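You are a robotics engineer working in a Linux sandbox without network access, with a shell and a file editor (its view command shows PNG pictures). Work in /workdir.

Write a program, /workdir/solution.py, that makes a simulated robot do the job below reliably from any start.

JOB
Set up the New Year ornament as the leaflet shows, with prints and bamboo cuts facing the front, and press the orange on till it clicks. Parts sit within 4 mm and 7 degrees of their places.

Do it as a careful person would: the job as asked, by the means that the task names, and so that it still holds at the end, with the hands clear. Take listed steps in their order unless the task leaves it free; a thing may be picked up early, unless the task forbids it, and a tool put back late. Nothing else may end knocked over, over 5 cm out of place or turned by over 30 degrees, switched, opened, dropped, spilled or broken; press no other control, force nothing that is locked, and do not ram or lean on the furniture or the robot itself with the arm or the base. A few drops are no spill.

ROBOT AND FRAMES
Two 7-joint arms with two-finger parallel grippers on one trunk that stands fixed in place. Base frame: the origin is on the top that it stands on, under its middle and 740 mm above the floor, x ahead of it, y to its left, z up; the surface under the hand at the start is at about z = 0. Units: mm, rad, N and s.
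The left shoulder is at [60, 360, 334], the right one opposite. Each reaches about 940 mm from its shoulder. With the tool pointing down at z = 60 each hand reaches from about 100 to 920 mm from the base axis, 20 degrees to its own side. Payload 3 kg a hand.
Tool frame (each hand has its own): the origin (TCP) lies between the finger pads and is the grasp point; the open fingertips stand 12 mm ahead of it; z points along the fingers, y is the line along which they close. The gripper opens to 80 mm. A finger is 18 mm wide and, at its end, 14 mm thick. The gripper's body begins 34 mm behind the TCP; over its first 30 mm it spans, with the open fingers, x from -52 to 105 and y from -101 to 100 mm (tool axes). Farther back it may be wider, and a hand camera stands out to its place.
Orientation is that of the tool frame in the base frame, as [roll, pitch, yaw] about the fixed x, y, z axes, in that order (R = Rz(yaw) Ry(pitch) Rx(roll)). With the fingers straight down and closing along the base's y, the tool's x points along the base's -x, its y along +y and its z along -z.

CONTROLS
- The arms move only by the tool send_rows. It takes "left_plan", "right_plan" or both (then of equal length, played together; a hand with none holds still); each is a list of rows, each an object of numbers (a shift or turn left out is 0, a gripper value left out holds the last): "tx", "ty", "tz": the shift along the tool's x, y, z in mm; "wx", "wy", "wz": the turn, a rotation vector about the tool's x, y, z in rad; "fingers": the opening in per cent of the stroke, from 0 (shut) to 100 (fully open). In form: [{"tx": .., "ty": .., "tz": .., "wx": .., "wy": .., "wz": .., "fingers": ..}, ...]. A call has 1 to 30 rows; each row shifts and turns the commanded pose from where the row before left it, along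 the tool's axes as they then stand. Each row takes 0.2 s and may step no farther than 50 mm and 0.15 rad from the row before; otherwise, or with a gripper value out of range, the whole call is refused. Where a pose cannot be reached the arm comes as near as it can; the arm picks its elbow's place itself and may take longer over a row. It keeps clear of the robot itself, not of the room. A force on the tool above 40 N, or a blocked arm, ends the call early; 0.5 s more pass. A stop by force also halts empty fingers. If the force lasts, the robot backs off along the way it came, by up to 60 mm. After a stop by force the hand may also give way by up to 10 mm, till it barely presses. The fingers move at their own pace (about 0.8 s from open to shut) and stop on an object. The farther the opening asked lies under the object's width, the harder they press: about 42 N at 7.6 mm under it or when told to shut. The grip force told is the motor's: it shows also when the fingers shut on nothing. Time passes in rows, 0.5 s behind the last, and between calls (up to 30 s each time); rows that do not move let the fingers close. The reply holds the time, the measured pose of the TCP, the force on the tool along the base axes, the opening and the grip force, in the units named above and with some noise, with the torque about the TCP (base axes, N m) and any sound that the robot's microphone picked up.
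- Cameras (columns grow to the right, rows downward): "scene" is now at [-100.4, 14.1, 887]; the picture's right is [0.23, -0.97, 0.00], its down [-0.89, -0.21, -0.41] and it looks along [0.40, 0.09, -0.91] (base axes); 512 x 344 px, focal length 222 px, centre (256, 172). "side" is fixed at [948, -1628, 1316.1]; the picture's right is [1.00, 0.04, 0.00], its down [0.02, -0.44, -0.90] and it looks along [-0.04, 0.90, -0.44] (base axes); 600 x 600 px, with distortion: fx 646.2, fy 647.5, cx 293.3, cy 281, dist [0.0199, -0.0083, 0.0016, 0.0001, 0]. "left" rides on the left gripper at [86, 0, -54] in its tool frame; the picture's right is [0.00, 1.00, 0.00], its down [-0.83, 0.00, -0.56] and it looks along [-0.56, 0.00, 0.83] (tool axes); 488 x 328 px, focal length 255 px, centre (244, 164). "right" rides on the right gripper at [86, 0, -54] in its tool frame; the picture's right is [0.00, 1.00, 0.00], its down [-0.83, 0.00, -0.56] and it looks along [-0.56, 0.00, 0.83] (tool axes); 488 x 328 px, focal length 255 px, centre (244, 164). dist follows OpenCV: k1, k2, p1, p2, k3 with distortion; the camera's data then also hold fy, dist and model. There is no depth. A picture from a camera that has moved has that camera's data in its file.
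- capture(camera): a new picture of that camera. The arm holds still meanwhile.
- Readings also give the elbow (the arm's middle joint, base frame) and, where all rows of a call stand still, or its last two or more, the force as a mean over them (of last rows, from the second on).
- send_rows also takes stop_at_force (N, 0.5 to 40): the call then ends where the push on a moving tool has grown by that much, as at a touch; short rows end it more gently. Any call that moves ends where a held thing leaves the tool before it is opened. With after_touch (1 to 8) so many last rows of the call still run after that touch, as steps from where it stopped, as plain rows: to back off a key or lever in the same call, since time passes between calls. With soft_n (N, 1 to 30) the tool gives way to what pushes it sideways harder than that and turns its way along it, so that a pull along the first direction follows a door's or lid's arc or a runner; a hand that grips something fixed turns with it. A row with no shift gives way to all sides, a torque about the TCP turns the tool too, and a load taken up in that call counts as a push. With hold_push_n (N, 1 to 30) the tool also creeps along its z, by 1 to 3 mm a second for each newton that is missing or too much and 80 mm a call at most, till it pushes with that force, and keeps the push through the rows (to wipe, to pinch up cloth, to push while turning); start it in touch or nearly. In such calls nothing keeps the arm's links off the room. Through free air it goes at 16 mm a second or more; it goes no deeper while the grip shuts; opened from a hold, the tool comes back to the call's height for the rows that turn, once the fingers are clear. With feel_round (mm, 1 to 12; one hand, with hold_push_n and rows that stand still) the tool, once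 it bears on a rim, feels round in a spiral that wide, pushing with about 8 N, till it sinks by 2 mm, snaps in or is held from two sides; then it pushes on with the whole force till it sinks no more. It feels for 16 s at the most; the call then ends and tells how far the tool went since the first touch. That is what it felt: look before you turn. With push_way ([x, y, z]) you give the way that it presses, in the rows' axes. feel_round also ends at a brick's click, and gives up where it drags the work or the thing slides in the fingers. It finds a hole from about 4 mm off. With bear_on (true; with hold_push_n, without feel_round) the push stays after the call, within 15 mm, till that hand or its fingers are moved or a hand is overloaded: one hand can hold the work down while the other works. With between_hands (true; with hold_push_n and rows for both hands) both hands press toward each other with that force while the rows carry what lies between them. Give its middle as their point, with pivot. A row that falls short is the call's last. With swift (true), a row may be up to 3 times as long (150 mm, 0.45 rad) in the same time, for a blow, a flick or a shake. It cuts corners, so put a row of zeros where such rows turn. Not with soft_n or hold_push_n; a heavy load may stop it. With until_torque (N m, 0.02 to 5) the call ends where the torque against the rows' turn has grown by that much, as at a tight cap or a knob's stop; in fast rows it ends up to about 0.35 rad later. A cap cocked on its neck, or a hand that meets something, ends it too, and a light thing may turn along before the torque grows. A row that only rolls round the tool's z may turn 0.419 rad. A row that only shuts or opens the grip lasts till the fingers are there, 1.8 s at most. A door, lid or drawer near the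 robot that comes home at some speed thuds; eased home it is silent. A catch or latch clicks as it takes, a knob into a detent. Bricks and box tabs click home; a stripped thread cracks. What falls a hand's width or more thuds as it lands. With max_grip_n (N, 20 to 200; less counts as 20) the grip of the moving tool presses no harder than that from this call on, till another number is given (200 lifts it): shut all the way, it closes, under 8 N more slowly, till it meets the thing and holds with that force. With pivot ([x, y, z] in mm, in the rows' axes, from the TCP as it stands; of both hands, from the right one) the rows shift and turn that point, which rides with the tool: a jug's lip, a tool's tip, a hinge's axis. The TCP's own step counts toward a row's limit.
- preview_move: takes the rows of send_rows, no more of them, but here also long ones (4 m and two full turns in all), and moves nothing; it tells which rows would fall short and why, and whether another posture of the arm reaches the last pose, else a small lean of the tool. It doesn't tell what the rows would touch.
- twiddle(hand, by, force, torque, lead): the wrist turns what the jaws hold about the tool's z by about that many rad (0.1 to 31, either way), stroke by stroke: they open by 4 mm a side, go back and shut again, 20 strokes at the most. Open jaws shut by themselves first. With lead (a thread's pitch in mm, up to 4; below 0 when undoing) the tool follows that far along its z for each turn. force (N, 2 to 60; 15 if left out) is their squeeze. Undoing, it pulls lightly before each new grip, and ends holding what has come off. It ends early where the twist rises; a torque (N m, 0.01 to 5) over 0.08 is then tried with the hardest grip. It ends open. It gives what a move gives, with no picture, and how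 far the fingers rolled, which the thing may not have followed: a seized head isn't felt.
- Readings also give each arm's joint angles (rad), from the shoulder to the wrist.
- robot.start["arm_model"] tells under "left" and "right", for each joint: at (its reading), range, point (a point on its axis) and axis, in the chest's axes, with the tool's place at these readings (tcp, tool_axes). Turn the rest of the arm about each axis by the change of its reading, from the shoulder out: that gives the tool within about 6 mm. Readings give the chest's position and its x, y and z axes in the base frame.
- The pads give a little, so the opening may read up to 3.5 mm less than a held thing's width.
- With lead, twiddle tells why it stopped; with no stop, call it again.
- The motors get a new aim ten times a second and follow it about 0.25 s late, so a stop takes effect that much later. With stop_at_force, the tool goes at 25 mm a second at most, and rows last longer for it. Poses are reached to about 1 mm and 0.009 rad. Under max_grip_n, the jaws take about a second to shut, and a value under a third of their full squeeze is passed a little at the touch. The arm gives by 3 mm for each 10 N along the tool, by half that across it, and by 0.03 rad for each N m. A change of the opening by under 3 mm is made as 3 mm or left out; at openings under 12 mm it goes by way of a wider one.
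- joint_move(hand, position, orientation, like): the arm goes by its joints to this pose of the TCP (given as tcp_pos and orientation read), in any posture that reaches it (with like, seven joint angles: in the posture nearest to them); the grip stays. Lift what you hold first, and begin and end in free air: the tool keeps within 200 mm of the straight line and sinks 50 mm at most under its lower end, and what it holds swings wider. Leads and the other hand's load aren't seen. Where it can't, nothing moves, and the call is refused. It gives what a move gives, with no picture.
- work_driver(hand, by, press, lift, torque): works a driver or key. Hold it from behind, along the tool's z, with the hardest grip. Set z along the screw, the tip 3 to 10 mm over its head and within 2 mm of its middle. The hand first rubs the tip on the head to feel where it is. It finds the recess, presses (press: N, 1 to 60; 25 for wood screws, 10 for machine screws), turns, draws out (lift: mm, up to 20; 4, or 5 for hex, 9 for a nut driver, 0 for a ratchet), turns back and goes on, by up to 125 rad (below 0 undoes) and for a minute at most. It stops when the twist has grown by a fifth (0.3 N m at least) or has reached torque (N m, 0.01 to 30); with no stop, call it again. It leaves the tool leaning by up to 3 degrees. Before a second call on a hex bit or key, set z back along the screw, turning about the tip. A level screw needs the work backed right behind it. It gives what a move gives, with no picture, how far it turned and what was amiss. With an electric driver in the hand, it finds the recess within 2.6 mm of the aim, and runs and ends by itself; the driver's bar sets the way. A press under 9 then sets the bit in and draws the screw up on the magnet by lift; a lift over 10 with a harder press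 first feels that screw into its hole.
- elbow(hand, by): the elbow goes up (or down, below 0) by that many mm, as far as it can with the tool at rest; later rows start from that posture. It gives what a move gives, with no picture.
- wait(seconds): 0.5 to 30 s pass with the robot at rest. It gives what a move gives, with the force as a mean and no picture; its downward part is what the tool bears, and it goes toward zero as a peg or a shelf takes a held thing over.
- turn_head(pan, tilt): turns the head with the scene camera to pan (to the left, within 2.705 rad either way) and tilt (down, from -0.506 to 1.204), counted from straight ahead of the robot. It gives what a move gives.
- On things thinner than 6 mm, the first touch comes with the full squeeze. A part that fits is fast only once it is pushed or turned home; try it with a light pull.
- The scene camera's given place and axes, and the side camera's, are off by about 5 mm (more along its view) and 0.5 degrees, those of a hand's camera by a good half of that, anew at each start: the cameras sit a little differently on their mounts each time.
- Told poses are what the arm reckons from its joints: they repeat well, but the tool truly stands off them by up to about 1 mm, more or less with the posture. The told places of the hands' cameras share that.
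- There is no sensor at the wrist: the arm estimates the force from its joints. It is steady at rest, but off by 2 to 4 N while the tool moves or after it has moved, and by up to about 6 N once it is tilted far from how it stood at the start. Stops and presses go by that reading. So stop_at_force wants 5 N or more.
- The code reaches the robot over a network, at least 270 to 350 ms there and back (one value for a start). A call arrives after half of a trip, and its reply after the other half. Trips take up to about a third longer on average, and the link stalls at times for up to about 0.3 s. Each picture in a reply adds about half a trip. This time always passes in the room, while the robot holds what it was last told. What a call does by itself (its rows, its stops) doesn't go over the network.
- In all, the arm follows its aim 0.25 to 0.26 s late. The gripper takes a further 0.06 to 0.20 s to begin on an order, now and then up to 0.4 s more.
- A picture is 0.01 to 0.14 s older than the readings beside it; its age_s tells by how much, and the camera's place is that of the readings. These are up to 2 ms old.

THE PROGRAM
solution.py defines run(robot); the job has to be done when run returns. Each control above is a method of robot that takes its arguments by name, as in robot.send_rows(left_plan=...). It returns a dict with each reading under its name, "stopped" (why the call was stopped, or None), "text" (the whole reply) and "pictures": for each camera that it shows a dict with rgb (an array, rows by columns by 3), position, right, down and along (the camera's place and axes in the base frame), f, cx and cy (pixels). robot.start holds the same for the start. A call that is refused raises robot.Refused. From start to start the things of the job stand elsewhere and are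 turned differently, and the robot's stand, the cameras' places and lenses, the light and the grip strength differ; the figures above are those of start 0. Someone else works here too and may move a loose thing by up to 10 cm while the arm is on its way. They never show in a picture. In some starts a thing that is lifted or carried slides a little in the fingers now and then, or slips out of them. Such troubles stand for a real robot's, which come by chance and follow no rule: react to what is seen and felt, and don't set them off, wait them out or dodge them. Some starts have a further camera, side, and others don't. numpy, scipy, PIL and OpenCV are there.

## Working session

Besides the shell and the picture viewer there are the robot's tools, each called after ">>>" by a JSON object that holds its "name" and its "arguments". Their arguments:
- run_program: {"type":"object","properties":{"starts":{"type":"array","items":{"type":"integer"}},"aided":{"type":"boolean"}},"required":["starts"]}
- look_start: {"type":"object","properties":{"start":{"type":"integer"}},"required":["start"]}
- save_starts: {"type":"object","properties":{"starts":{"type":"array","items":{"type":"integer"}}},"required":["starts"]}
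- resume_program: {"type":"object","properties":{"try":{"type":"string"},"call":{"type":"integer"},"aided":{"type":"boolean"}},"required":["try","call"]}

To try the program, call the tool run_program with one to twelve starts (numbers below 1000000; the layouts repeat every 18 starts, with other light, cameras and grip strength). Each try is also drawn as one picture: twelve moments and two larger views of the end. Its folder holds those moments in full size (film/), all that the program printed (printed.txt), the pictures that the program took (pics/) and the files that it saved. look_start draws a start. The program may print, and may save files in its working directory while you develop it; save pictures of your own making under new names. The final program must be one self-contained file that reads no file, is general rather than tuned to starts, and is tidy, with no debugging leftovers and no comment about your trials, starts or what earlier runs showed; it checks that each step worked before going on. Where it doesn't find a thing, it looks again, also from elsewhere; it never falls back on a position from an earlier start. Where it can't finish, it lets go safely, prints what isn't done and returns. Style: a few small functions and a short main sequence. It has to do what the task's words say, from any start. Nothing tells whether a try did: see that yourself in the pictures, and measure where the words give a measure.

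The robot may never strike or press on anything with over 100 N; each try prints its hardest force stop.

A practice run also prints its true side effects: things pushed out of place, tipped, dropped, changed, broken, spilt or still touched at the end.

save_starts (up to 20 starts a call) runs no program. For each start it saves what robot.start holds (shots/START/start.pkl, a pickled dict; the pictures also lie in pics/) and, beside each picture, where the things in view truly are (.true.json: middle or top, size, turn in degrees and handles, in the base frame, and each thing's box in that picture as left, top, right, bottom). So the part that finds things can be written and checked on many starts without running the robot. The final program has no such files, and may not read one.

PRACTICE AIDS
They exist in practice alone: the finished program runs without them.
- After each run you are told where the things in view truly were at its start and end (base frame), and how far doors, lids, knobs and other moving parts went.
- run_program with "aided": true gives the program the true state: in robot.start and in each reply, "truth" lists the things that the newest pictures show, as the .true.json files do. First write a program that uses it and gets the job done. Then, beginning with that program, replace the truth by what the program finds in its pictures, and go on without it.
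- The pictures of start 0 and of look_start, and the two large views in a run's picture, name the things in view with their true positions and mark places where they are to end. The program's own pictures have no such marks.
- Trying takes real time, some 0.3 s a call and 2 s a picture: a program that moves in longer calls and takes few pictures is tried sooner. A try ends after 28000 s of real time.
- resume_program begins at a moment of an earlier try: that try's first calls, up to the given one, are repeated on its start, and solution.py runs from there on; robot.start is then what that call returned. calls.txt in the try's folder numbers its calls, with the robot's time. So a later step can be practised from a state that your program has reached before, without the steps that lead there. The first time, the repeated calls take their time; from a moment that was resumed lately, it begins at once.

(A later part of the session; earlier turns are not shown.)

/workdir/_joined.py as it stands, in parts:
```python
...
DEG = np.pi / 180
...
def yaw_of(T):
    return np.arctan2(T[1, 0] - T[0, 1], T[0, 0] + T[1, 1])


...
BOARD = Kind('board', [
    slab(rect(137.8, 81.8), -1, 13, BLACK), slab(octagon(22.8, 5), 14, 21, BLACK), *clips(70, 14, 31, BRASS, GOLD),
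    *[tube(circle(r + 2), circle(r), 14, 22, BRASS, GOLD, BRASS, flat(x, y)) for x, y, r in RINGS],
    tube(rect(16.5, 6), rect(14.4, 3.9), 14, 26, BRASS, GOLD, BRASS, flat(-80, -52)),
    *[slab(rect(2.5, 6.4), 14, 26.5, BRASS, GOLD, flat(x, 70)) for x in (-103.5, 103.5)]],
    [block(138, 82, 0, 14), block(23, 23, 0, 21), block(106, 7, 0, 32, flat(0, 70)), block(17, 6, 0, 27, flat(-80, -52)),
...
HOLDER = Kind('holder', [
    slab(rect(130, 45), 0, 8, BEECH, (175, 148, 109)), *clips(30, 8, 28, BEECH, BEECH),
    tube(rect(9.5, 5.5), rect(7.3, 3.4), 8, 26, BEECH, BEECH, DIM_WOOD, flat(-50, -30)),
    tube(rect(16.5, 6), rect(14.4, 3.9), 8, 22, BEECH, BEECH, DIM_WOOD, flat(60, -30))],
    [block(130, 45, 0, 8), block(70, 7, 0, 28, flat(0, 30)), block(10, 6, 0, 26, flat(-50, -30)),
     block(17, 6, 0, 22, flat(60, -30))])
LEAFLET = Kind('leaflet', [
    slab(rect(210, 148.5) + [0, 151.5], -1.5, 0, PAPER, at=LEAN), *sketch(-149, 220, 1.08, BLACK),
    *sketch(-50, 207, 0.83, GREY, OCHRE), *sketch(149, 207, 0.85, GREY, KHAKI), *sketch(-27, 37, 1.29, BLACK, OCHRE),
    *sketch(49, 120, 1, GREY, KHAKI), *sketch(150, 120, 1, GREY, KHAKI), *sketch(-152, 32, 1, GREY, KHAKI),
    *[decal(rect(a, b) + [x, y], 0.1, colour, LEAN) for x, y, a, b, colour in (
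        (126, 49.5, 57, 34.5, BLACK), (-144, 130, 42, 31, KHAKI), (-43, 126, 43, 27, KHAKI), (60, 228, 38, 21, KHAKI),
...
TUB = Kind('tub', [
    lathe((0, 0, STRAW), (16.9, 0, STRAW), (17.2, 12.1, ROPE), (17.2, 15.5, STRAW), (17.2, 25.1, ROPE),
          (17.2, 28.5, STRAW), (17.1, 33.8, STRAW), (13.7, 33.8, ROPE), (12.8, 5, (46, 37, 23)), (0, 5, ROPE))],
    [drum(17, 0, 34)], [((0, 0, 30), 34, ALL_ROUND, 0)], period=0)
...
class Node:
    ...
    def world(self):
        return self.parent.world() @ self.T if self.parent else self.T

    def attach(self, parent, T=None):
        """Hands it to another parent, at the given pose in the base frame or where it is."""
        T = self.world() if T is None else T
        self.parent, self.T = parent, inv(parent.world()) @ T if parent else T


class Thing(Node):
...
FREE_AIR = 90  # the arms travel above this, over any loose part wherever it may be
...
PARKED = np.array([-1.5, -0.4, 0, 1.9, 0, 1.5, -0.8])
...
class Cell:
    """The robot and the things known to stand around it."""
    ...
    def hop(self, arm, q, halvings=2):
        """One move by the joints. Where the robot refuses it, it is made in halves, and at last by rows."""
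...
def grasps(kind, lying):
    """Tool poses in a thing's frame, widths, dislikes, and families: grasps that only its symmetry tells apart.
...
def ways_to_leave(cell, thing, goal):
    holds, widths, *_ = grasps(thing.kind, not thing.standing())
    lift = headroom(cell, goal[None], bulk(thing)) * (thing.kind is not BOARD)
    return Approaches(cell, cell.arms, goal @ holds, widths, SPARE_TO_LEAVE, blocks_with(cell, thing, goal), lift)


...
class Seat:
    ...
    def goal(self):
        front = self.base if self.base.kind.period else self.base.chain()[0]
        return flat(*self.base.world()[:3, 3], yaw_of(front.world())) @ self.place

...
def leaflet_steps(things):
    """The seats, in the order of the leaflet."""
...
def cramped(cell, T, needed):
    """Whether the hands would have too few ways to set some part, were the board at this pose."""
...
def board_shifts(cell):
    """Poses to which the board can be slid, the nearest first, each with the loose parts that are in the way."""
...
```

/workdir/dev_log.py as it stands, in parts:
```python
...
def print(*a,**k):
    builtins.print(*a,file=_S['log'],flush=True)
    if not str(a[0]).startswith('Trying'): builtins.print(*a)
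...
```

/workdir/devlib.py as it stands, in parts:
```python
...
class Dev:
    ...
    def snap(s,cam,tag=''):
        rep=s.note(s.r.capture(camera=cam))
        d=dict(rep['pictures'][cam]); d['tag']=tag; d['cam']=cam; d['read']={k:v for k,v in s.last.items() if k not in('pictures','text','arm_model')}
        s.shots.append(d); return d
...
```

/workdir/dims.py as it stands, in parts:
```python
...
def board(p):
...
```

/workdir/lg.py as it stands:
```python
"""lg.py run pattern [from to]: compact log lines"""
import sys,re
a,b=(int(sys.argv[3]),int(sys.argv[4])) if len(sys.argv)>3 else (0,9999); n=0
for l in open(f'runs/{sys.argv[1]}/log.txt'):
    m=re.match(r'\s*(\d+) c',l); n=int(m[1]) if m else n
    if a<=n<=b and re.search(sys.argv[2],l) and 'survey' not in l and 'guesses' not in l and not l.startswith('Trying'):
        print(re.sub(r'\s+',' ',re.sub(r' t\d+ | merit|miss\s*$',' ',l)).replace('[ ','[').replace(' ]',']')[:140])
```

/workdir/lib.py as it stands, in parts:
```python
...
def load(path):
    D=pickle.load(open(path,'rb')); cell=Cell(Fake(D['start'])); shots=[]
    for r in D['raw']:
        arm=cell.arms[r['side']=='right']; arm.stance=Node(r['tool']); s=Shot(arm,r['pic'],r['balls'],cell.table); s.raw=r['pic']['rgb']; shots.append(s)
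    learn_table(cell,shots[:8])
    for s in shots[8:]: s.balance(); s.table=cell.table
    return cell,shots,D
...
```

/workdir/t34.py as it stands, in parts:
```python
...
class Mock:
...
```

```bash
cd /workdir && cat t34.py; cat src/i_job.py; head -30 runs/035_start138/log.txt | cut -c1-200; python lg.py 035_start138 "." | sed -n '1,20p;95,125p' | cut -c1-200
```

```text
"""a mock robot that follows orders exactly, with vision replaced by the truth: tests the logic and the planner"""
from lib import *
import traceback
LAY=pickle.load(open('layouts.pkl','rb'))
class Mock:
    class Refused(Exception): pass
    def __init__(s,start):
        s.start=start; s.r={k:v for k,v in start.items()}; s.r['stopped']=None; s.n=0
    def tool(s,side): return frame(Rotation.from_euler('xyz',s.r[side+'_orientation']).as_matrix(),s.r[side+'_tcp_pos'])
    def set(s,side,T,q):
        s.r[side+'_orientation']=Rotation.from_matrix(T[:3,:3]).as_euler('xyz'); s.r[side+'_tcp_pos']=T[:3,3]; s.r[side+'_joint angles']=q
    def wait(s,**k): return s.r
    def joint_move(s,hand,position,orientation,like):
        s.n+=1; s.set(hand,frame(Rotation.from_euler('xyz',orientation).as_matrix(),position),np.array(like)); return s.r
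    def send_rows(s,**k):
        side='left' if 'left_plan' in k else 'right'; T=s.tool(side); arm=s.cell.arms[side=='right']; q=np.array(s.r[side+'_joint angles']); s.n+=1
        for row in k[side+'_plan']:
            if 'tx' in row:
                T=T@pose([row[a] for a in('tx','ty','tz')],[row[a] for a in('wx','wy','wz')]); Q=arm.postures(T); d=np.nan_to_num(norm(Q-q),nan=9)
                if d.min()<1: q=Q[d.argmin()]
                elif not s.n==getattr(s,'told',0) and '-j' in sys.argv: s.told=s.n; print('   jump',side,T[:3,3])
            if 'fingers' in row: s.r[side+'_gripper_width']=row['fingers']*.8 or s.width
        s.r['heard']='snap' if 'hold_push_n' in k else ''
        s.set(side,T,q); return s.r
def LOG(what,cell,t,shots,seat=None):
    if any(w in what for w in('TROUBLE','aside','shift')) or VERBOSE and 'gripped' in what: print('  ',t and t.name,what,flush=True)
S.LOG=LOG; VERBOSE='-v' in sys.argv
class NoShot:
    def __init__(s,arm): s.arm=arm; s.T=arm.tool@arm.mount.T
    def camera(s): return s.T
S.Cell.shoot=lambda self,*arms:[NoShot(a) for a in arms]
S.find_again=lambda cell,thing,*a:setattr(thing,'lost',False); S.shifted=lambda *a:False; S.fit=lambda *a,**k:None; S.seen=S.measure=S.settle=lambda *a:1; S.support=lambda *a:(1,1); S.watch=lambda *a:[]
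_seize=S.seize
def seize(cell,pick,force): cell.robot.width=pick.width; _seize(cell,pick,force)
S.seize=seize
_route=S.Cell.route
def route(self,arm,goal):
    t0=time.time()
    try: way=_route(self,arm,goal)
    except NoWay: way=None
    if '-r' in sys.argv and (way is None or len(way)>2):
        r,self.robot=self.robot,None; pickle.dump((self,arm.side,goal,way is None),open('routes/%d_%d.pkl'%(n,r.n),'wb')); self.robot=r
    if way is None: raise NoWay('no clear way')
    return way
S.Cell.route=route
S.Kind.__reduce__=lambda k:(kind_named,(k.name,))
for n in [] if __name__!="__main__" else [int(a) for a in sys.argv[1:] if a[0]!='-']:
    robot=Mock(pickle.load(open(f'shots/{n}/start.pkl','rb'))); t0=time.time()
    def survey(cell):
        robot.cell=cell; cell.things=true_things(LAY[n%18]); cell.floor=FREE_AIR
        cell.board,cell.holder,cell.leaflet=[[t for t in cell.things if t.kind is k][0] for k in(BOARD,HOLDER,LEAFLET)]
        for t in cell.things:
            if t.kind in SLOTS: t.attach(cell.holder)
        for a in cell.arms: cell.hop(a,PARKED)
    S.survey=survey; print('layout',n,flush=True)
    try: S.run(robot)
    except Exception: traceback.print_exc()
    print('   %d moves, %.0f s'%(robot.n,time.time()-t0),flush=True)
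# ---------------------------------------------------------------- taking and setting a part

GRIP, TOUCH, BUMP = 25, 7, 12  # N
FAST, SLID = np.array([[0.3, 0.4, 0.3, DEG, 0.3 * DEG, DEG], [4, 0.4, 4, DEG, 5 * DEG, DEG]])  # play in the fingers
NUDGES = [(0, 0), (0, 0), (1.3, 0.4), (-1.3, -0.4), (-0.4, 1.3), (0.4, -1.3), (2.6, 0), (-2.6, 0)]


class Seat:
    """A part's place on its base; `depth` is how far it sinks into or onto what holds it there."""

    def __init__(self, thing, base, place, depth):
        self.thing, self.base, self.place, self.depth, self.tries = thing, base, place, depth, 0

    def goal(self):
        front = self.base if self.base.kind.period else self.base.chain()[0]
        return flat(*self.base.world()[:3, 3], yaw_of(front.world())) @ self.place

    def miss(self):
        """How far the part is beside and above its place, and by how many degrees it is tilted and turned."""
        T, period = inv(self.goal()) @ self.thing.world(), self.thing.kind.period * DEG
        turn = abs((yaw_of(T) + period / 2) % period - period / 2) if period else 0
        return np.array([norm(T[:2, 3]), T[2, 3], np.arccos(min(T[2, 2], 1)) / DEG, turn / DEG])

    def taken(self):
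        return (abs(self.miss()) < (3, 2.5, 5.5, 5)).all()

    def accept(self):
        """Takes the part as resting on its base, whatever height and slight tilt the pictures gave."""
        T = self.thing.world()
        axes = T[:3, :3] if self.thing.kind in SLOTS else spin(Z, yaw_of(T))
        self.thing.attach(self.thing.parent, frame(axes, [*T[:2, 3], self.goal()[2, 3]]))


def seize(cell, pick, force):
    """Brings the hand down to a thing, as its camera guides it, and shuts the fingers."""
    arm, thing, shots = pick.arm, pick.thing, []
    if pick.cost == np.inf:
        raise NoWay(f'no hand has room to take the {thing.name}')
    cell.make_way(arm)
    cell.travel(arm, pick.q)
    cell.grip(arm, pick.opening)
    above = apply(thing.world(), thing.shape.corners)[:, 2].max() + 25 - (thing.world() @ pick.hold)[2, 3]
    play = leeway(1, 1, 0.5, 0.5) if thing.parent else leeway(2, 3, 0.7, 0.1) if thing.standing() else leeway(2, 8, tilt=2)
    for height in (above, 0, None):
        shots += cell.shoot(arm)
        fit(shots, [thing], cell.things, {thing: play})
        LOG('take', cell, thing, shots[-1:])
        faint = height is None or thing.kind is PLAQUE or arm.dazzled() and thing.kind in (LARGE, SMALL)
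        if seen(cell, shots[-1:], thing) < (-0.1 if faint else 0.3):
            raise Lost(thing)
        if thing.parent and shifted(cell, shots, thing.chain()[0]):
            raise Lost(thing)
        if height is not None:
            cell.reach(arm, flat(z=height) @ thing.world() @ pick.hold, suspect=thing, stop_at_force=BUMP)
    cell.grip(arm, 0, max_grip_n=force)
    LOG('gripped %s %.1f of %.1f pitch %.0f cost %.0f' % (arm.side, arm.width, pick.width, np.arcsin(pick.hold[2, 0]) / DEG, pick.cost), cell, thing, [])
    if not max((pick.width - 4.5) * thing.standing(), 0.35 * pick.width) < arm.width < pick.width + 3:
        cell.grip(arm, pick.opening)
        raise Lost(thing)


def along_pads(T):
    """What the shut fingers allow of a move in the tool's frame: they centre a part and square it up."""
    shift, turn = twist(T).reshape(2, 3)
    return pose(shift * (X + Z), turn * Y)


def draw_out(cell, arm):
    """Slides the held part, just off the ground, from under whatever would be in the way of lifting it."""
    spheres = np.vstack([carried(arm.load.world(), balls(0, arm.load.shape.dots[:300])),
                         carried(arm.tool, HAND_BODY), finger_balls(arm.tool, arm.width)])
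    distance, heading = grid((0, 12, 24, 36, 50, 70), range(0, 360, 20)).T
    share, height = np.r_[0.2, 0.4, 0.6, 0.8, [1] * 16], np.r_[[2] * 4, np.arange(2, 80, 5)]
    ways = flat(np.outer(distance * np.cos(heading * DEG), share), np.outer(distance * np.sin(heading * DEG), share), height)
    pinch = np.maximum(2 - clearance(carried(ways, spheres), cell.blocks(), -np.inf, 2), 0).sum(1)
    LOG('draw out %.0f, pinch %.1f -> %.1f' % (distance[np.argmin(pinch + distance / 15)], pinch[0], pinch[np.argmin(pinch + distance / 15)]), cell, None, None)
    cell.reach(arm, flat(z=2) @ arm.aim)
    cell.slide(arm, ways[np.argmin(pinch + distance / 15), 4] @ flat(z=-2) @ arm.aim, step=4, stop_at_force=TOUCH)


def take(cell, pick):
    """Picks a part up."""
    arm, thing = pick.arm, pick.thing
    seize(cell, pick, GRIP)
    lying = not thing.standing()
    thing.T = along_pads(inv(arm.tool) @ thing.world() @ pick.hold) @ inv(pick.hold)
    thing.parent, arm.slip.T, arm.load, arm.span = arm.slip, np.eye(4), thing, min(pick.width, arm.width + 4.5)
    if lying:
        draw_out(cell, arm)
    cell.rise(arm)


def shove(cell, thing, arm, q, first, last):
    """Pushes a part along the ground with the fingertips."""
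    cell.make_way(arm)
    cell.travel(arm, q)
    cell.grip(arm, NEARLY_SHUT)
    LOG('shove %s %s -> %s' % (arm.side, first[:3, 3], last[:3, 3]), cell, thing, [])
    cell.reach(arm, flat(z=40) @ first, stop_at_force=BUMP)
    cell.reach(arm, first, suspect=thing, stop_at_force=BUMP)
    thing.lost = True
    cell.slide(arm, last, step=3, stop_at_force=TOUCH)
    thing.T = flat(*(arm.tool - first)[:2, 3]) @ thing.T
    cell.slide(arm, flat(*unit((first - last)[:3, 3]) * 6) @ arm.aim)
    cell.rise(arm)
    find_again(cell, thing)


def slides(cell, shots, arm):
    """Guesses at how the load may have slid in the fingers. Some parts can roll, and no tilt shows on the orange."""
    thing, up = arm.load, arm.tool[2, :3] * (X + Z)
    tips, rolls = (0.1 if thing.kind is FRUIT else 1), (1 if thing.kind in (TRAY, BAMBOO) else 0.01)
    across, down, tilt, roll = grid(range(-10, 11), range(-8, 20), (-4, 0, 4), (-12, 0, 12)).T
    moves = frame(spin(Y, tilt * tips * DEG), np.outer(across, np.cross(Y, up)) - np.outer(down, up))
    poses = moves @ thing.T @ flat(yaw=roll * rolls * DEG)
    scores = sum(shot.edge_match(thing, cell.things, arm.slip.world() @ poses) for shot in shots)
    loose = {arm.slip: SLID * [1, 1, 1, 1, tips, 1], thing: leeway(0.01, 5 * rolls, tilt=0.01)}
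    return [(T, loose) for T in (thing.T, *peaks(poses, scores, 3, 3, np.pi))]


def watch(cell, arms, seat):
    """Measures the held part against its base. The hand's own camera cannot tell how a sheet has slid."""
    shots, thing, slip = cell.shoot(*arms), seat.thing, arms[0].slip
    slip.T = np.eye(4)
    guesses = slides(cell, shots, arms[0]) if arms[1:] or thing.kind not in SHEETS else []
    best_fit(cell, shots, thing, seat.base, [(thing.T, {slip: FAST}), *guesses])
    thing.T, slip.T = along_pads(slip.T) @ thing.T, slip.T @ inv(along_pads(slip.T))
    LOG('watch', cell, thing, shots, seat)
    return shots


def steer(arm, goal):
    """The tool pose that takes the load to the goal. A slight turn is left out, as it would be less exact."""
    now = arm.load.world()
    if apart(now, goal)[1] * max(arm.load.shape.radius, 50) < 0.7:
        return frame(arm.aim[:3, :3], arm.tool[:3, 3] + goal[:3, 3] - now[:3, 3])
    return arm.reckoned(goal @ inv(now) @ arm.stance.T)


def bring_watcher(cell, arm, seat):
    """Puts the other hand where it sees the part go in. Gives the arms whose cameras are of use."""
    thing, goal = seat.thing, seat.goal()
    lower = arm.postures(goal @ inv(thing.T))
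    lower = arm.rough_balls(lower[np.nan_to_num(norm(lower - arm.q), nan=np.inf).argmin()])
    others = np.vstack([arm.rough_balls(arm.q), np.nan_to_num(lower)])
    own = unit((arm.tool @ arm.mount.T - arm.tool)[:3, 3] * [1, 1, 0])

    def dislike(towards):
        behind = towards @ goal[:3, 1]
        edge_on = np.exp(-(behind / 0.35) ** 2) * (thing.kind in SHEETS)
        return behind * (2 if thing.kind in (BAMBOO, BARREL, *SLOTS) else 0.5) + 3 * (towards @ own) ** 2 + 8 * edge_on
    watcher = cell.aim_camera([cell.other(arm)], goal[:3, 3] + (seat.depth + 8) * Z, (200, 240, 280, 340), (40, 50, 60),
                              dislike, seat.base.chain(), others)
    return [arm, watcher] if watcher else [arm]


def hover(cell, arm, seat):
    """Carries the part to above its place. Gives the arms that watch it, and the opening to let go with."""
    cell.make_way(arm)
    cell.travel(arm, plan_place(cell, arm, seat.goal())[0])
    shots = watch(cell, [arm], seat)
    if shifted(cell, shots, seat.base.chain()[0]):
        raise Lost(seat.base.chain()[0])
    q, opening = plan_place(cell, arm, seat.goal())
    cell.travel(arm, q)
    return bring_watcher(cell, arm, seat), opening


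def line_up(cell, arms, seat, height):
    """Brings the part exactly over its place, so much above what will take it."""
    for _ in range(3):
        cell.reach(arms[0], steer(arms[0], flat(z=seat.depth + height) @ seat.goal()), stop_at_force=BUMP)
        watch(cell, arms, seat)
        if (abs(seat.miss() - [0, seat.depth + height, 0, 0]) < np.array([1.3, 2, 1.5, 1.5]) * height / 4).all():
            return


def press(cell, arm):
    """Pushes down ever harder till it clicks. Gives whether it did."""
    for push in (20, 30, 30):
        if 'snap' not in cell.heard and 'click' not in cell.heard:
            cell.call('send_rows', **{f'{arm.side}_plan': [{}] * 12}, hold_push_n=push, max_grip_n=1.4 * push,
                      push_way=(-arm.tool[2, :3]).tolist())
            arm.aim = arm.tool
            LOG('pressed %s %s z %.1f' % (arm.force, cell.heard, arm.tool[2, 3]), cell, None, None)
    return 'snap' in cell.heard or 'click' in cell.heard


def insert(cell, arms, seat):
    """Lets the part sink into its place. Where it meets a rim, it is lifted and tried again a little aside."""
    arm = arms[0]
    line_up(cell, arms, seat, 20)
    for nudge in NUDGES:
        line_up(cell, arms, seat, 4)
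        tool, cell.heard = steer(arm, seat.goal() @ flat(*nudge, 0.5)), ''
        cell.reach(arm, flat(z=seat.depth + 2.5) @ tool)
        stopped = cell.slide(arm, tool, step=1.3, stop_at_force=TOUCH)
        LOG('inserted %s %s' % (bool(stopped), arm.force), cell, seat.thing, [])
        watch(cell, arms, seat)
        if seat.thing.kind is not FRUIT and seat.taken():
            return
        if seat.thing.kind is FRUIT and seat.miss()[1] < 4.5 and press(cell, arm):
            return seat.thing.attach(arm.slip, seat.goal())
        cell.reach(arm, flat(z=max(seat.depth + 4 - seat.miss()[1], 3)) @ arm.aim, step=5)
    raise Trouble(f'the {seat.thing.name} does not go into its place')


def verify(cell, arms, seat):
    """Checks that a part stays in its place once it is let go. Only the barrel's front tells how it is turned."""
    shots, thing = cell.shoot(*arms), seat.thing
    sure = measure(cell, shots, thing) > 0.5
    if sure and thing.kind is BARREL:
        if shots := from_front(shots, thing) or from_front(front_view(cell, thing), thing):
            sure = measure(cell, shots, thing) > 0.5 and settle(shots, thing, cell.things) > 0.5
    LOG('verify', cell, thing, shots, seat)
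    if not (sure and seat.taken()):
        raise Lost(thing)
    seat.accept()


def put(cell, arm, seat):
    """Sets the held part in its place and lets go."""
    arms, opening = hover(cell, arm, seat)
    insert(cell, arms, seat)
    seat.thing.attach(seat.base)
    arm.load = None
    cell.grip(arm, opening)
    cell.rise(arm)
    verify(cell, arms, seat)


def set_down(cell, arm, T):
    """Lowers the held part onto the table, lets go, and looks where it has come to rest."""
    thing = arm.load
    cell.make_way(arm)
    q, opening = plan_place(cell, arm, T)
    cell.travel(arm, q)
    LOG('set down at %s tilt %.0f' % (T[:3, 3], np.arccos(T[2, 2]) / DEG), cell, thing, [])
    cell.reach(arm, flat(z=24) @ T @ inv(thing.T), stop_at_force=BUMP)
    cell.slide(arm, flat(z=-2) @ T @ inv(thing.T), step=1.3, stop_at_force=TOUCH)
    thing.attach(None)
    arm.load, thing.lost = None, True
    cell.grip(arm, opening)
    cell.rise(arm)
    find_again(cell, thing)
  1 c80 t443 survey board [254.3 -70.4   0. ] -6 
  1 c80 t443 survey holder [ 460.2 -319.7   -0. ] -90 
  1 c80 t443 survey screen [ 490.2 -319.7    8. ] -90 
  1 c80 t443 survey fan [ 430.2 -269.7    8. ] -90 
  1 c80 t443 survey plaque [ 430.3 -379.7    8. ] -90 
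  1 c80 t443 survey leaflet [584.3  78.    0. ] -102 
  1 c80 t443 survey tray [471.2 391.9   0. ] -35 
  1 c80 t443 survey foot [311.8  96.1   0. ] 60 
  1 c80 t443 survey large mochi [218.2 293.5   0. ] -3 
  1 c80 t443 survey small mochi [213.7 101.1   0. ] 2 
  1 c80 t443 survey orange [398.6 229.1  -0. ] 4 
  1 c80 t443 survey bamboo [ 311.2 -265.3   -0. ] -134 
  1 c80 t443 survey bamboo [ 378.7 -247.3    0. ] -96 
  1 c80 t443 survey barrel [ 562.1 -298.9   -0. ] 11 
  1 c80 t443 survey tub [ 158.3 -235.2    0. ] 1 
  1 c80 t443 survey tub [ 548.6 -236.7   -0. ] 4 
  2 c87 t669 foot take merit 1.02 l0.82/374 miss   
  3 c90 t673 foot take merit 1.10 l0.91/411 miss   
  4 c93 t676 foot take merit 0.85 l0.65/336 miss   
  5 c94 t679 foot gripped left 54.0 of 54.0 pitch -10 cost 6  miss   
        guesses [64. 64. 64. 64. 39.] 
  6 c99 t688 foot watch merit 0.18 l0.61/290 miss [  0.6 105.9   0.2   0. ]  slip [-0.  0. -0.  0.  0.  0.]
        guesses [180. 180. 181. 180. 181.] 
  7 c105 t706 foot watch merit 0.88 l0.71/291 r0.89/142 miss [ 0.2 26.9  0.2  0.1]  slip [-0.  0. -0. -0. -0.  0.]
        guesses [177. 177. 177. 177. 177.] 
  8 c109 t714 foot watch merit 0.97 l0.71/289 r0.90/130 miss [ 0.1 11.1  0.2  0. ]  slip [-0.  0. -0. -0. -0.  0.]
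  9 c111 t719 foot inserted False [-0.7  1.7  1.9]  miss   
        guesses [171. 171. 170. 171. 172.] 
 10 c114 t728 foot watch merit 0.97 l0.71/288 r0.88/125 miss [0.1 0.6 0.2 0.1]  slip [-0. -0. -0. -0. -0.  0.]
        guesses [206.] 
 2 c87 foot take 1.02 l0.82/374 
 3 c90 foot take 1.10 l0.91/411 
 4 c93 foot take 0.85 l0.65/336 
 5 c94 foot gripped left 54.0 of 54.0 pitch -10 cost 6 
 6 c99 foot watch 0.18 l0.61/290 miss [0.6 105.9 0.2 0.] slip [-0. 0. -0. 0. 0. 0.] 
 7 c105 foot watch 0.88 l0.71/291 r0.89/142 miss [0.2 26.9 0.2 0.1] slip [-0. 0. -0. -0. -0. 0.] 
 8 c109 foot watch 0.97 l0.71/289 r0.90/130 miss [0.1 11.1 0.2 0.] slip [-0. 0. -0. -0. -0. 0.] 
 9 c111 foot inserted False [-0.7 1.7 1.9] 
 10 c114 foot watch 0.97 l0.71/288 r0.88/125 miss [0.1 0.6 0.2 0.1] slip [-0. -0. -0. -0. -0. 0.] 
 11 c120 foot verify 1.32 l0.98/501 r0.96/250 miss [0.2 0.3 0.1 0.3] 
 12 c131 screen take 1.46 r0.98/614 
 13 c134 screen take 1.46 r0.99/472 
 14 c137 screen take 1.34 r0.97/478 
 15 c138 screen gripped right 4.0 of 4.0 pitch 10 cost 5 
 16 c145 screen watch 0.59 r0.98/91 miss [1.7 105.7 0.3 0.4] slip [0. -0. -0. 0. 0. 0.] 
 17 c152 screen watch 0.54 r0.96/50 l1.00/57 miss [0.5 39. 0.5 0.3] slip [1. -0.1 -0.3 0. -0.3 -0.1] 
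 18 c156 screen watch 0.67 r1.00/43 l0.96/56 miss [0.6 22.2 0.3 0.2] slip [0.9 -0.1 -0.3 0. -0.3 -0.1] 
 19 c158 screen inserted False [0.1 -0.5 0.9] 
 20 c161 screen watch 0.75 r0.79/28 l0.97/67 miss [0.3 0.7 0.2 0.1] slip [0.9 -0.1 -0.4 0. -0.3 -0.1] 
 21 c167 screen verify 0.81 r1.00/82 l0.97/67 miss [0.2 0.5 0.1 0.1] 
 73 c469 orange watch 0.96 l0.56/111 r0.46/13 miss [0.2 11.9 0.1 0.] slip [-0. -0. -0.1 -0. -0. -0.] 
 74 c471 orange inserted False [-0.8 1.6 4.7] 
 75 c474 orange watch 0.70 l0.34/104 r0.14/14 miss [0.9 1.3 0.1 0.] slip [0.1 -0. -0.1 -0. -0. -0.] 
 heard: snap 
 pressed [-0.2 3.4 18.8] snap z 124.3 
 76 c482 orange verify 1.22 l0.81/88 r0.81/27 miss [0.2 0.2 0.6 0.] 
 77 c492 tub take 1.32 l0.85/390 
 78 c495 tub take 1.36 l0.89/554 
 79 c498 tub take 1.25 l0.86/630 
 80 c499 tub gripped left 33.2 of 34.0 pitch -10 cost 3 
 81 c505 tub set down at [360. 159.9 0.1] tilt 0 
 stopped: send_rows stopped in row 20 (l nd): the on the tool changed by as much as was asked; the 
 find tub 1.33 [0. -0. 1. 358.6 160.5 1.] 
 examine tub 1.38 [0. 0. 1. 358.7 160.5 0.] 
 82 c530 tub found again 
 TROUBLE no hand has room for the tub c530 
 find tub 1.35 [0. 0. 1. 549. -237.1 0.] 
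 examine tub 1.44 [-0. 0. 1. 548.8 -237.9 1.5] 
 83 c543 tub found again 
 TROUBLE no hand has room for the tub c543 
 find tub 1.30 [0. -0. 1. 547.7 -237.1 0.7] 
 examine tub 1.39 [-0. 0. 1. 548.3 -237.1 0.6] 
 84 c568 tub found again 
 TROUBLE no hand has room for the tub c568 
 find tub 1.31 [-0. 0. 1. 547.7 -236.5 0.] 
 examine tub 1.42 [0. 0. 1. 547.8 -237.1 0.6] 
 85 c585 tub found again 
 TROUBLE no hand has room for the tub c585 
 find tub 1.28 [-0. 0. 1. 359.6 159.8 0.7] 
 examine tub 1.31 [-0. 0. 1. 359.4 160.5 1.2] 
 86 c609 tub found again 
```

```bash
cd /workdir && export OMP_NUM_THREADS=1 OPENBLAS_NUM_THREADS=1 && cat > t133.py <<'E'
from t34 import *
def mk(run,n,lay=12):
    shots,things,thing,D=snap(run,n)
    robot=Mock(pickle.load(open(f'shots/{lay}/start.pkl','rb'))); cell=robot.cell=Cell(robot); cell.things=things; cell.floor=FREE_AIR
    cell.board,cell.holder,cell.leaflet=[[x for x in cell.things if x.kind is kk][0] for kk in(BOARD,HOLDER,LEAFLET)]
    for a in cell.arms: cell.hop(a,PARKED)
    return cell
def counts(cell,T):
    trial = copy.copy(cell)
    trial.things = [Thing(thing.kind, T if thing is cell.board else thing.world()) for thing in cell.things]
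    seats = leaflet_steps(trial.things); out=[]
    for seat in seats: seat.thing.attach(seat.base, seat.goal())
    for seat in reversed(seats):
        trial.things.remove(seat.thing)
        c=ways_to_leave(trial, seat.thing, seat.goal()).cost
        out.append('%s %d/%.0f'%(seat.thing.name[:4],np.isfinite(c).sum(),c.min()))
    return ' '.join(out[::-1])
if __name__=='__main__':
    cell=mk('035_start138',2)
    print(cell.board.T[:3,3],counts(cell,cell.board.T))
    for n in (76,82):
        cell=mk('035_start138',n)
        print(cell.board.T[:3,3],counts(cell,cell.board.T))
        seats=leaflet_steps(cell.things)
        for s in seats[7:9]:
            w=ways_to_leave(cell,s.thing,s.goal()); c=w.cost
            holds=grasps(TUB,False)[0]
            print(n,s.goal()[:3,3],np.isfinite(c).sum(),c.min())
            for a,k in np.argwhere(np.isfinite(c))[:12]:
                T=s.goal()@holds[k]; print('   ',a,k,'z',T[:3,2].round(2),'y',T[:3,1].round(2),c[a,k].round(1),w.opening[k])
E
python t133.py
```

```text
[254.3  -70.36   0.01] foot 73/2 scre 36/3 tray 236/4 larg 88/4 fan 20/2 smal 154/3 oran 190/4 tub 0/inf tub 18/3 bamb 0/inf bamb 46/3 barr 100/2 plaq 6/3
[254.66 -70.82   0.01] foot 74/2 scre 36/3 tray 237/4 larg 88/4 fan 20/2 smal 152/3 oran 191/4 tub 0/inf tub 18/3 bamb 0/inf bamb 46/3 barr 100/2 plaq 6/3
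76 [156.95 -42.95  14.01] 0 inf
76 [355.96 -62.86  14.01] 18 2.90144420049603
    0 517 z [-0.45  0.46 -0.77] y [-0.72 -0.7   0.  ] 3.3 45.0
    0 518 z [-0.35  0.36 -0.87] y [-0.72 -0.7   0.  ] 2.9 45.0
    0 519 z [-0.24  0.24 -0.94] y [-0.72 -0.7   0.  ] 6.4 45.0
    0 555 z [-0.28  0.2  -0.94] y [-0.58 -0.81  0.  ] 3.6 45.0
    0 556 z [-0.14  0.1  -0.98] y [-0.58 -0.81  0.  ] 3.7 45.0
    0 1138 z [-0.43  0.63 -0.64] y [0.83 0.56 0.  ] 6.6 45.0
    0 1173 z [-0.45  0.46 -0.77] y [0.72 0.7  0.  ] 4.3 45.0
    0 1174 z [-0.53  0.55 -0.64] y [0.72 0.7  0.  ] 7.4 45.0
    0 1209 z [-0.52  0.38 -0.77] y [0.58 0.81 0.  ] 8.0 45.0
    1 517 z [-0.45  0.46 -0.77] y [-0.72 -0.7   0.  ] 4.0 45.0
    1 518 z [-0.35  0.36 -0.87] y [-0.72 -0.7   0.  ] 3.6 45.0
    1 519 z [-0.24  0.24 -0.94] y [-0.72 -0.7   0.  ] 7.2 45.0Traceback (most recent call last):
  File "/workdir/t133.py", line 22, in <module>
    cell=mk('035_start138',n)
  File "/workdir/t133.py", line 3, in mk
    shots,things,thing,D=snap(run,n)
                         ~~~~^^^^^^^
  File "/workdir/lib.py", line 43, in snap
    D=pickle.load(open(glob.glob(f'/workdir/runs/{run}')[0]+'/s%03d.pkl'%n,'rb')); shots=[]
                  ~~~~^^^^^^^^^^^^^^^^^^^^^^^^^^^^^^^^^^^^^^^^^^^^^^^^^^^^^^^^^^
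FileNotFoundError: [Errno 2] No such file or directory: '/workdir/runs/035_start138/s082.pkl'
```

```bash
cd /workdir && export OMP_NUM_THREADS=1 OPENBLAS_NUM_THREADS=1 && grep -l "shift" runs/*/log.txt | tail -30 | while read f; do echo $f $(grep "shift" $f | cut -c1-130); done; cat > t134.py <<'E'
from t133 import *
cell=mk('035_start138',2)
t0=time.time()
opts=board_shifts(cell); print(len(opts))
for T,met in opts:
    print(T[:2,3].round(),round(yaw_of(T)/DEG),[m.name for m in met],counts(cell,T) if not cramped(cell,T,1) else 'cramped', '%.0f'%(time.time()-t0),flush=True)
E
python t134.py
```

```text
runs/023_start0/log.txt shift from [236.7 102.4] 134 to [248.9 81.1] 109 force [ 1.9 1.5 -0.6]
runs/023_start11/log.txt shift from [240.3 137.3] -171 to [265.3 137.4] -146 force [-0.8 0.4 -0.1]
runs/023_start12/log.txt shift from [254.9 -70.4] -6 to [ 276.4 -108.4] -18 force [-1.2 0.6 0. ]
runs/023_start3/log.txt shift from [418.4 36.9] 2 to [396.8 49. ] 2 force [ 1.9 -1.4 -1.1]
runs/023_start7/log.txt shift from [165.7 121.3] -84 to [275.6 121.4] -84 force [-0.6 -0.1 0.1]
runs/025_start61/log.txt shift from [165.6 121.1] -85 to [275.8 121.3] -85 force [ 0.4 -0.3 2.2]
runs/025_start66/log.txt shift from [254.6 -70.7] -6 to [292.9 -48.3] -18 force [-0.4 -0.1 -0.1]
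runs/025_start72/log.txt shift from [236.7 101.5] 134 to [249.3 80.9] 109 force [ 0.4 -1.5 1.3]
runs/026_start75/log.txt shift from [419.3 35.8] 2 to [397.4 48.8] 2 force [ 0.4 0.6 -0.2]
runs/026_start79/log.txt shift from [165.5 121.6] -84 to [275.6 121.9] -84 force [-0.4 1.5 -0.7]
runs/026_start83/log.txt shift from [240. 137.] -171 to [265.1 137.5] -146 force [-1.3 1.6 1.6]
runs/026_start84/log.txt shift from [254.1 -70.3] -6 to [ 276.7 -108.4] -18 force [-0.7 0.6 0.5]
runs/026_start90/log.txt shift from [237.6 102.2] 134 to [249.8 80.6] 109 force [-0.1 -1.4 -0.1]
runs/027_start101/log.txt shift from [240.7 137.5] -171 to [265.3 137.7] -146 force [-0.5 0. -1.7]
runs/027_start102/log.txt shift from [254.8 -70.4] -6 to [292.7 -48.4] -18 force [-1.1 1.8 -2. ]
runs/027_start108/log.txt shift from [236.7 103.2] 134 to [249.4 81.3] 109 force [-2. 2.3 1.9]
runs/027_start93/log.txt shift from [419.1 35.9] 2 to [397.8 48.6] 2 force [-1.2 -3.5 4.8]
runs/028_start111/log.txt shift from [418.7 35. ] 2 to [396.9 48.3] 2 force [1.1 0.8 0.9]
runs/028_start115/log.txt shift from [165.9 121.4] -84 to [235.3 81.2] -96 force [ 1.7 -1.6 0.2]
runs/028_start119/log.txt shift from [240.5 137.4] -171 to [265.4 137.6] -146 force [ 0.7 0. -1.6]
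runs/028_start120/log.txt shift from [254.8 -70.6] -6 to [292.9 -48.4] -18 force [-1.6 -0.6 0.8]
runs/033_start126/log.txt shift from [237.1 103.2] 134 to [249.7 81. ] 109 force [ 2.2 1.5 -0.5]
runs/033_start129/log.txt shift from [417.9 36.1] 2 to [397.4 48.4] 2 force [ 0.2 0.8 -0.1]
runs/033_start133/log.txt shift from [165.6 121.3] -85 to [234.8 81.2] -96 force [-0.4 1.5 0.6]
runs/035_start137/log.txt shift from [239.6 137.6] -171 to [265.1 137.6] -146 force [ 1.5 -1.6 -0.9]
runs/035_start144/log.txt shift from [236.8 103. ] 134 to [249.4 81.1] 109 force [-0.3 2.2 0.6]
109
[279. -70.] -6 [] cramped 2
[276. -58.] -6 [] foot 76/2 scre 36/3 tray 247/4 larg 97/4 fan 20/2 smal 178/3 oran 216/4 tub 3/7 tub 2/5 bamb 2/9 bamb 22/3 barr 90/2 plaq 10/3 12
[267. -49.] -6 [] cramped 14
[254. -45.] -6 [] cramped 16
[242. -49.] -6 [] cramped 17
[233. -58.] -6 [] cramped 19
[229. -70.] -6 [] cramped 21
[233. -83.] -6 [] cramped 22
[242. -92.] -6 [] cramped 24
[254. -95.] -6 [] cramped 25
[267. -92.] -6 [] cramped 27
[276. -83.] -6 [] foot 75/2 scre 36/3 tray 238/4 larg 94/4 fan 20/2 smal 154/3 oran 195/4 tub 5/7 tub 8/3 bamb 1/8 bamb 22/3 barr 92/2 plaq 6/3 37
[279. -70.] -18 [] foot 75/2 scre 36/2 tray 239/4 larg 95/4 fan 20/2 smal 168/3 oran 199/4 tub 4/6 tub 12/2 bamb 3/8 bamb 20/3 barr 102/2 plaq 8/3 47
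[279. -70.] 6 [] cramped 48
[276. -58.] -18 [] cramped 51
[276. -58.] 6 [] cramped 52
[267. -49.] -18 [] cramped 54
[267. -49.] 6 [] cramped 56
[254. -45.] -18 [] cramped 57
[254. -45.] 6 [] cramped 59
[242. -49.] -18 [] cramped 61
[242. -49.] 6 [] cramped 62
[233. -58.] -18 [] cramped 64
[229. -70.] -18 [] cramped 66
[233. -83.] -18 [] cramped 67
[242. -92.] -18 [] cramped 69
[242. -92.] 6 [] cramped 70
[254. -95.] -18 [] cramped 72
[254. -95.] 6 [] cramped 74
[267. -92.] -18 [] foot 71/2 scre 36/2 tray 216/4 larg 85/4 fan 20/2 smal 126/3 oran 166/4 tub 5/7 tub 28/2 bamb 1/12 bamb 50/3 barr 95/2 plaq 5/3 83
[267. -92.] 6 [] cramped 85
[276. -83.] -18 [] foot 73/2 scre 36/2 tray 233/4 larg 91/4 fan 20/2 smal 142/3 oran 189/4 tub 2/6 tub 16/2 bamb 4/8 bamb 26/3 barr 97/2 plaq 6/3 95
[276. -83.] 6 [] cramped 96
[276. -58.] 19 [] cramped 98
[229. -70.] -31 [] cramped 98
[233. -83.] -31 [] cramped 99
[242. -92.] -31 [] cramped 101
[254. -95.] -31 [] cramped 103
[267. -92.] -31 [] cramped 106
[292. -48.] -6 [] cramped 107
[276. -32.] -6 [] cramped 109
[254. -26.] -6 [] cramped 111
[232. -32.] -6 [] cramped 112
[ 232. -108.] -6 [] cramped 114
[ 254. -114.] -6 [] cramped 115
[292. -48.] -18 [] foot 78/2 scre 36/2 tray 244/4 larg 99/4 fan 20/2 smal 178/3 oran 215/4 tub 7/7 tub 4/4 bamb 21/6 bamb 4/6 barr 90/2 plaq 10/4 125
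[216. -92.] -18 [] cramped 127
[ 232. -108.] -18 [] cramped 129
[ 232. -108.] 6 [] foot 73/2 scre 36/2 tray 185/4 larg 74/4 fan 20/2 smal 107/3 oran 147/4 tub 1/6 tub 36/2 bamb 2/9 bamb 58/3 barr 102/2 plaq 2/5 139
[ 276. -108.] 6 [] foot 78/2 scre 36/2 tray 223/4 larg 85/4 fan 20/2 smal 145/3 oran 187/4 tub 8/5 tub 2/6 bamb 2/8 bamb 20/3 barr 76/2 plaq 4/4 149
[216. -92.] -31 [] cramped 151
[276. -58.] -31 ['small mochi'] cramped 151
[267. -49.] -31 ['small mochi'] cramped 151
[267. -49.] 19 ['foot'] cramped 154
[254. -45.] -31 ['small mochi'] cramped 154
[254. -45.] 19 ['foot'] cramped 156
[242. -49.] -31 ['small mochi'] cramped 156
[242. -92.] 19 ['tub'] cramped 158
[254. -95.] 19 ['tub'] cramped 159
[267. -92.] 19 ['tub'] cramped 161
[276. -32.] -18 ['small mochi'] cramped 163
[276. -32.] 6 ['foot'] cramped 165
[254. -26.] -18 ['small mochi'] cramped 165
[254. -26.] 6 ['foot'] cramped 167
[ 254. -114.] -18 ['bamboo'] cramped 168
[ 254. -114.] 6 ['tub'] cramped 170
[ 276. -108.] -18 ['bamboo'] foot 70/2 scre 36/2 tray 203/4 larg 81/4 fan 20/2 smal 114/3 oran 161/4 tub 8/6 tub 16/2 bamb 6/8 bamb 30/3 barr 92/2 plaq 4/4 180
[276. -32.] -31 ['small mochi'] cramped 180
[276. -32.] 19 ['foot'] cramped 183
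[254. -26.] -31 ['small mochi'] cramped 183
[254. -26.] 19 ['foot'] cramped 185
[ 232. -108.] -31 ['bamboo'] cramped 187
[ 232. -108.] 19 ['tub'] foot 72/2 scre 36/3 tray 195/4 larg 78/4 fan 20/2 smal 126/3 oran 165/4 tub 9/4 tub 40/2 bamb 3/6 bamb 55/3 barr 94/2 plaq 2/7 197
[ 254. -114.] -31 ['bamboo'] cramped 199
[ 254. -114.] 19 ['tub'] foot 71/2 scre 35/3 tray 215/4 larg 87/4 fan 20/2 smal 144/3 oran 180/4 tub 8/5 tub 18/2 bamb 6/6 bamb 40/3 barr 84/2 plaq 2/6 209
[ 276. -108.] 19 ['tub'] foot 75/2 scre 36/3 tray 232/4 larg 95/4 fan 20/2 smal 161/3 oran 198/4 tub 7/5 tub 4/5 bamb 3/9 bamb 16/3 barr 52/2 plaq 6/4 218
[ 214. -140.] -6 ['tub'] cramped 218
[ 214. -140.] 6 ['tub'] cramped 218
[ 254. -150.] 6 ['tub'] cramped 218
[ 214. -140.] -31 ['bamboo'] cramped 220
[294.  -1.] -6 ['foot', 'small mochi'] cramped 222
[254.  10.] -6 ['foot', 'small mochi'] cramped 223
[ 254. -150.] -6 ['bamboo', 'tub'] cramped 224
[294.  -1.] -18 ['foot', 'small mochi'] cramped 225
[254.  10.] -18 ['foot', 'small mochi'] cramped 225
[254.  10.] 6 ['foot', 'small mochi'] cramped 227
[ 214. -140.] -18 ['bamboo', 'tub'] cramped 227
[254.  10.] -31 ['foot', 'small mochi'] cramped 227
[254.  10.] 19 ['foot', 'small mochi'] cramped 229
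[ 254. -150.] -31 ['bamboo', 'bamboo'] foot 60/2 scre 36/2 tray 118/5 larg 58/4 fan 20/2 smal 44/3 oran 74/4 tub 4/6 tub 47/2 bamb 1/8 bamb 61/3 barr 50/2 plaq 1/5 239
[ 254. -150.] -18 ['bamboo', 'bamboo', 'tub'] cramped 240
[254.  40.] -6 ['foot', 'small mochi'] cramped 240
[ 199. -166.] -6 ['bamboo', 'tub'] cramped 240
[309.  25.] -18 ['foot', 'small mochi'] cramped 241
[254.  40.] -18 ['foot', 'small mochi'] cramped 241
[254.  40.] 6 ['foot', 'small mochi'] cramped 243
[ 199. -166.] -18 ['bamboo', 'tub'] cramped 243
[254.  40.] -31 ['foot', 'small mochi'] cramped 243
[254.  40.] 19 ['foot', 'small mochi'] cramped 245
[ 199. -166.] -31 ['bamboo', 'tub'] cramped 245
[ 254. -180.] -6 ['bamboo', 'bamboo', 'tub'] cramped 245
[ 254. -180.] -18 ['bamboo', 'bamboo', 'tub'] cramped 245
[254.  70.] -6 ['foot', 'small mochi'] cramped 245
[254.  70.] -18 ['foot', 'small mochi'] cramped 245
[254.  70.] 6 ['foot', 'small mochi'] cramped 247
[ 184. -192.] -18 ['bamboo', 'tub'] cramped 247
[254.  70.] -31 ['foot', 'small mochi'] foot 75/2 scre 32/2 tray 253/5 larg 99/5 fan 18/2 smal 180/4 oran 214/5 tub 4/4 tub 50/3 bamb 7/6 bamb 70/3 barr 102/2 plaq 10/5 257
[254.  70.] 19 ['foot', 'small mochi'] cramped 259
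[ 184. -192.] -31 ['bamboo', 'tub'] cramped 259
```

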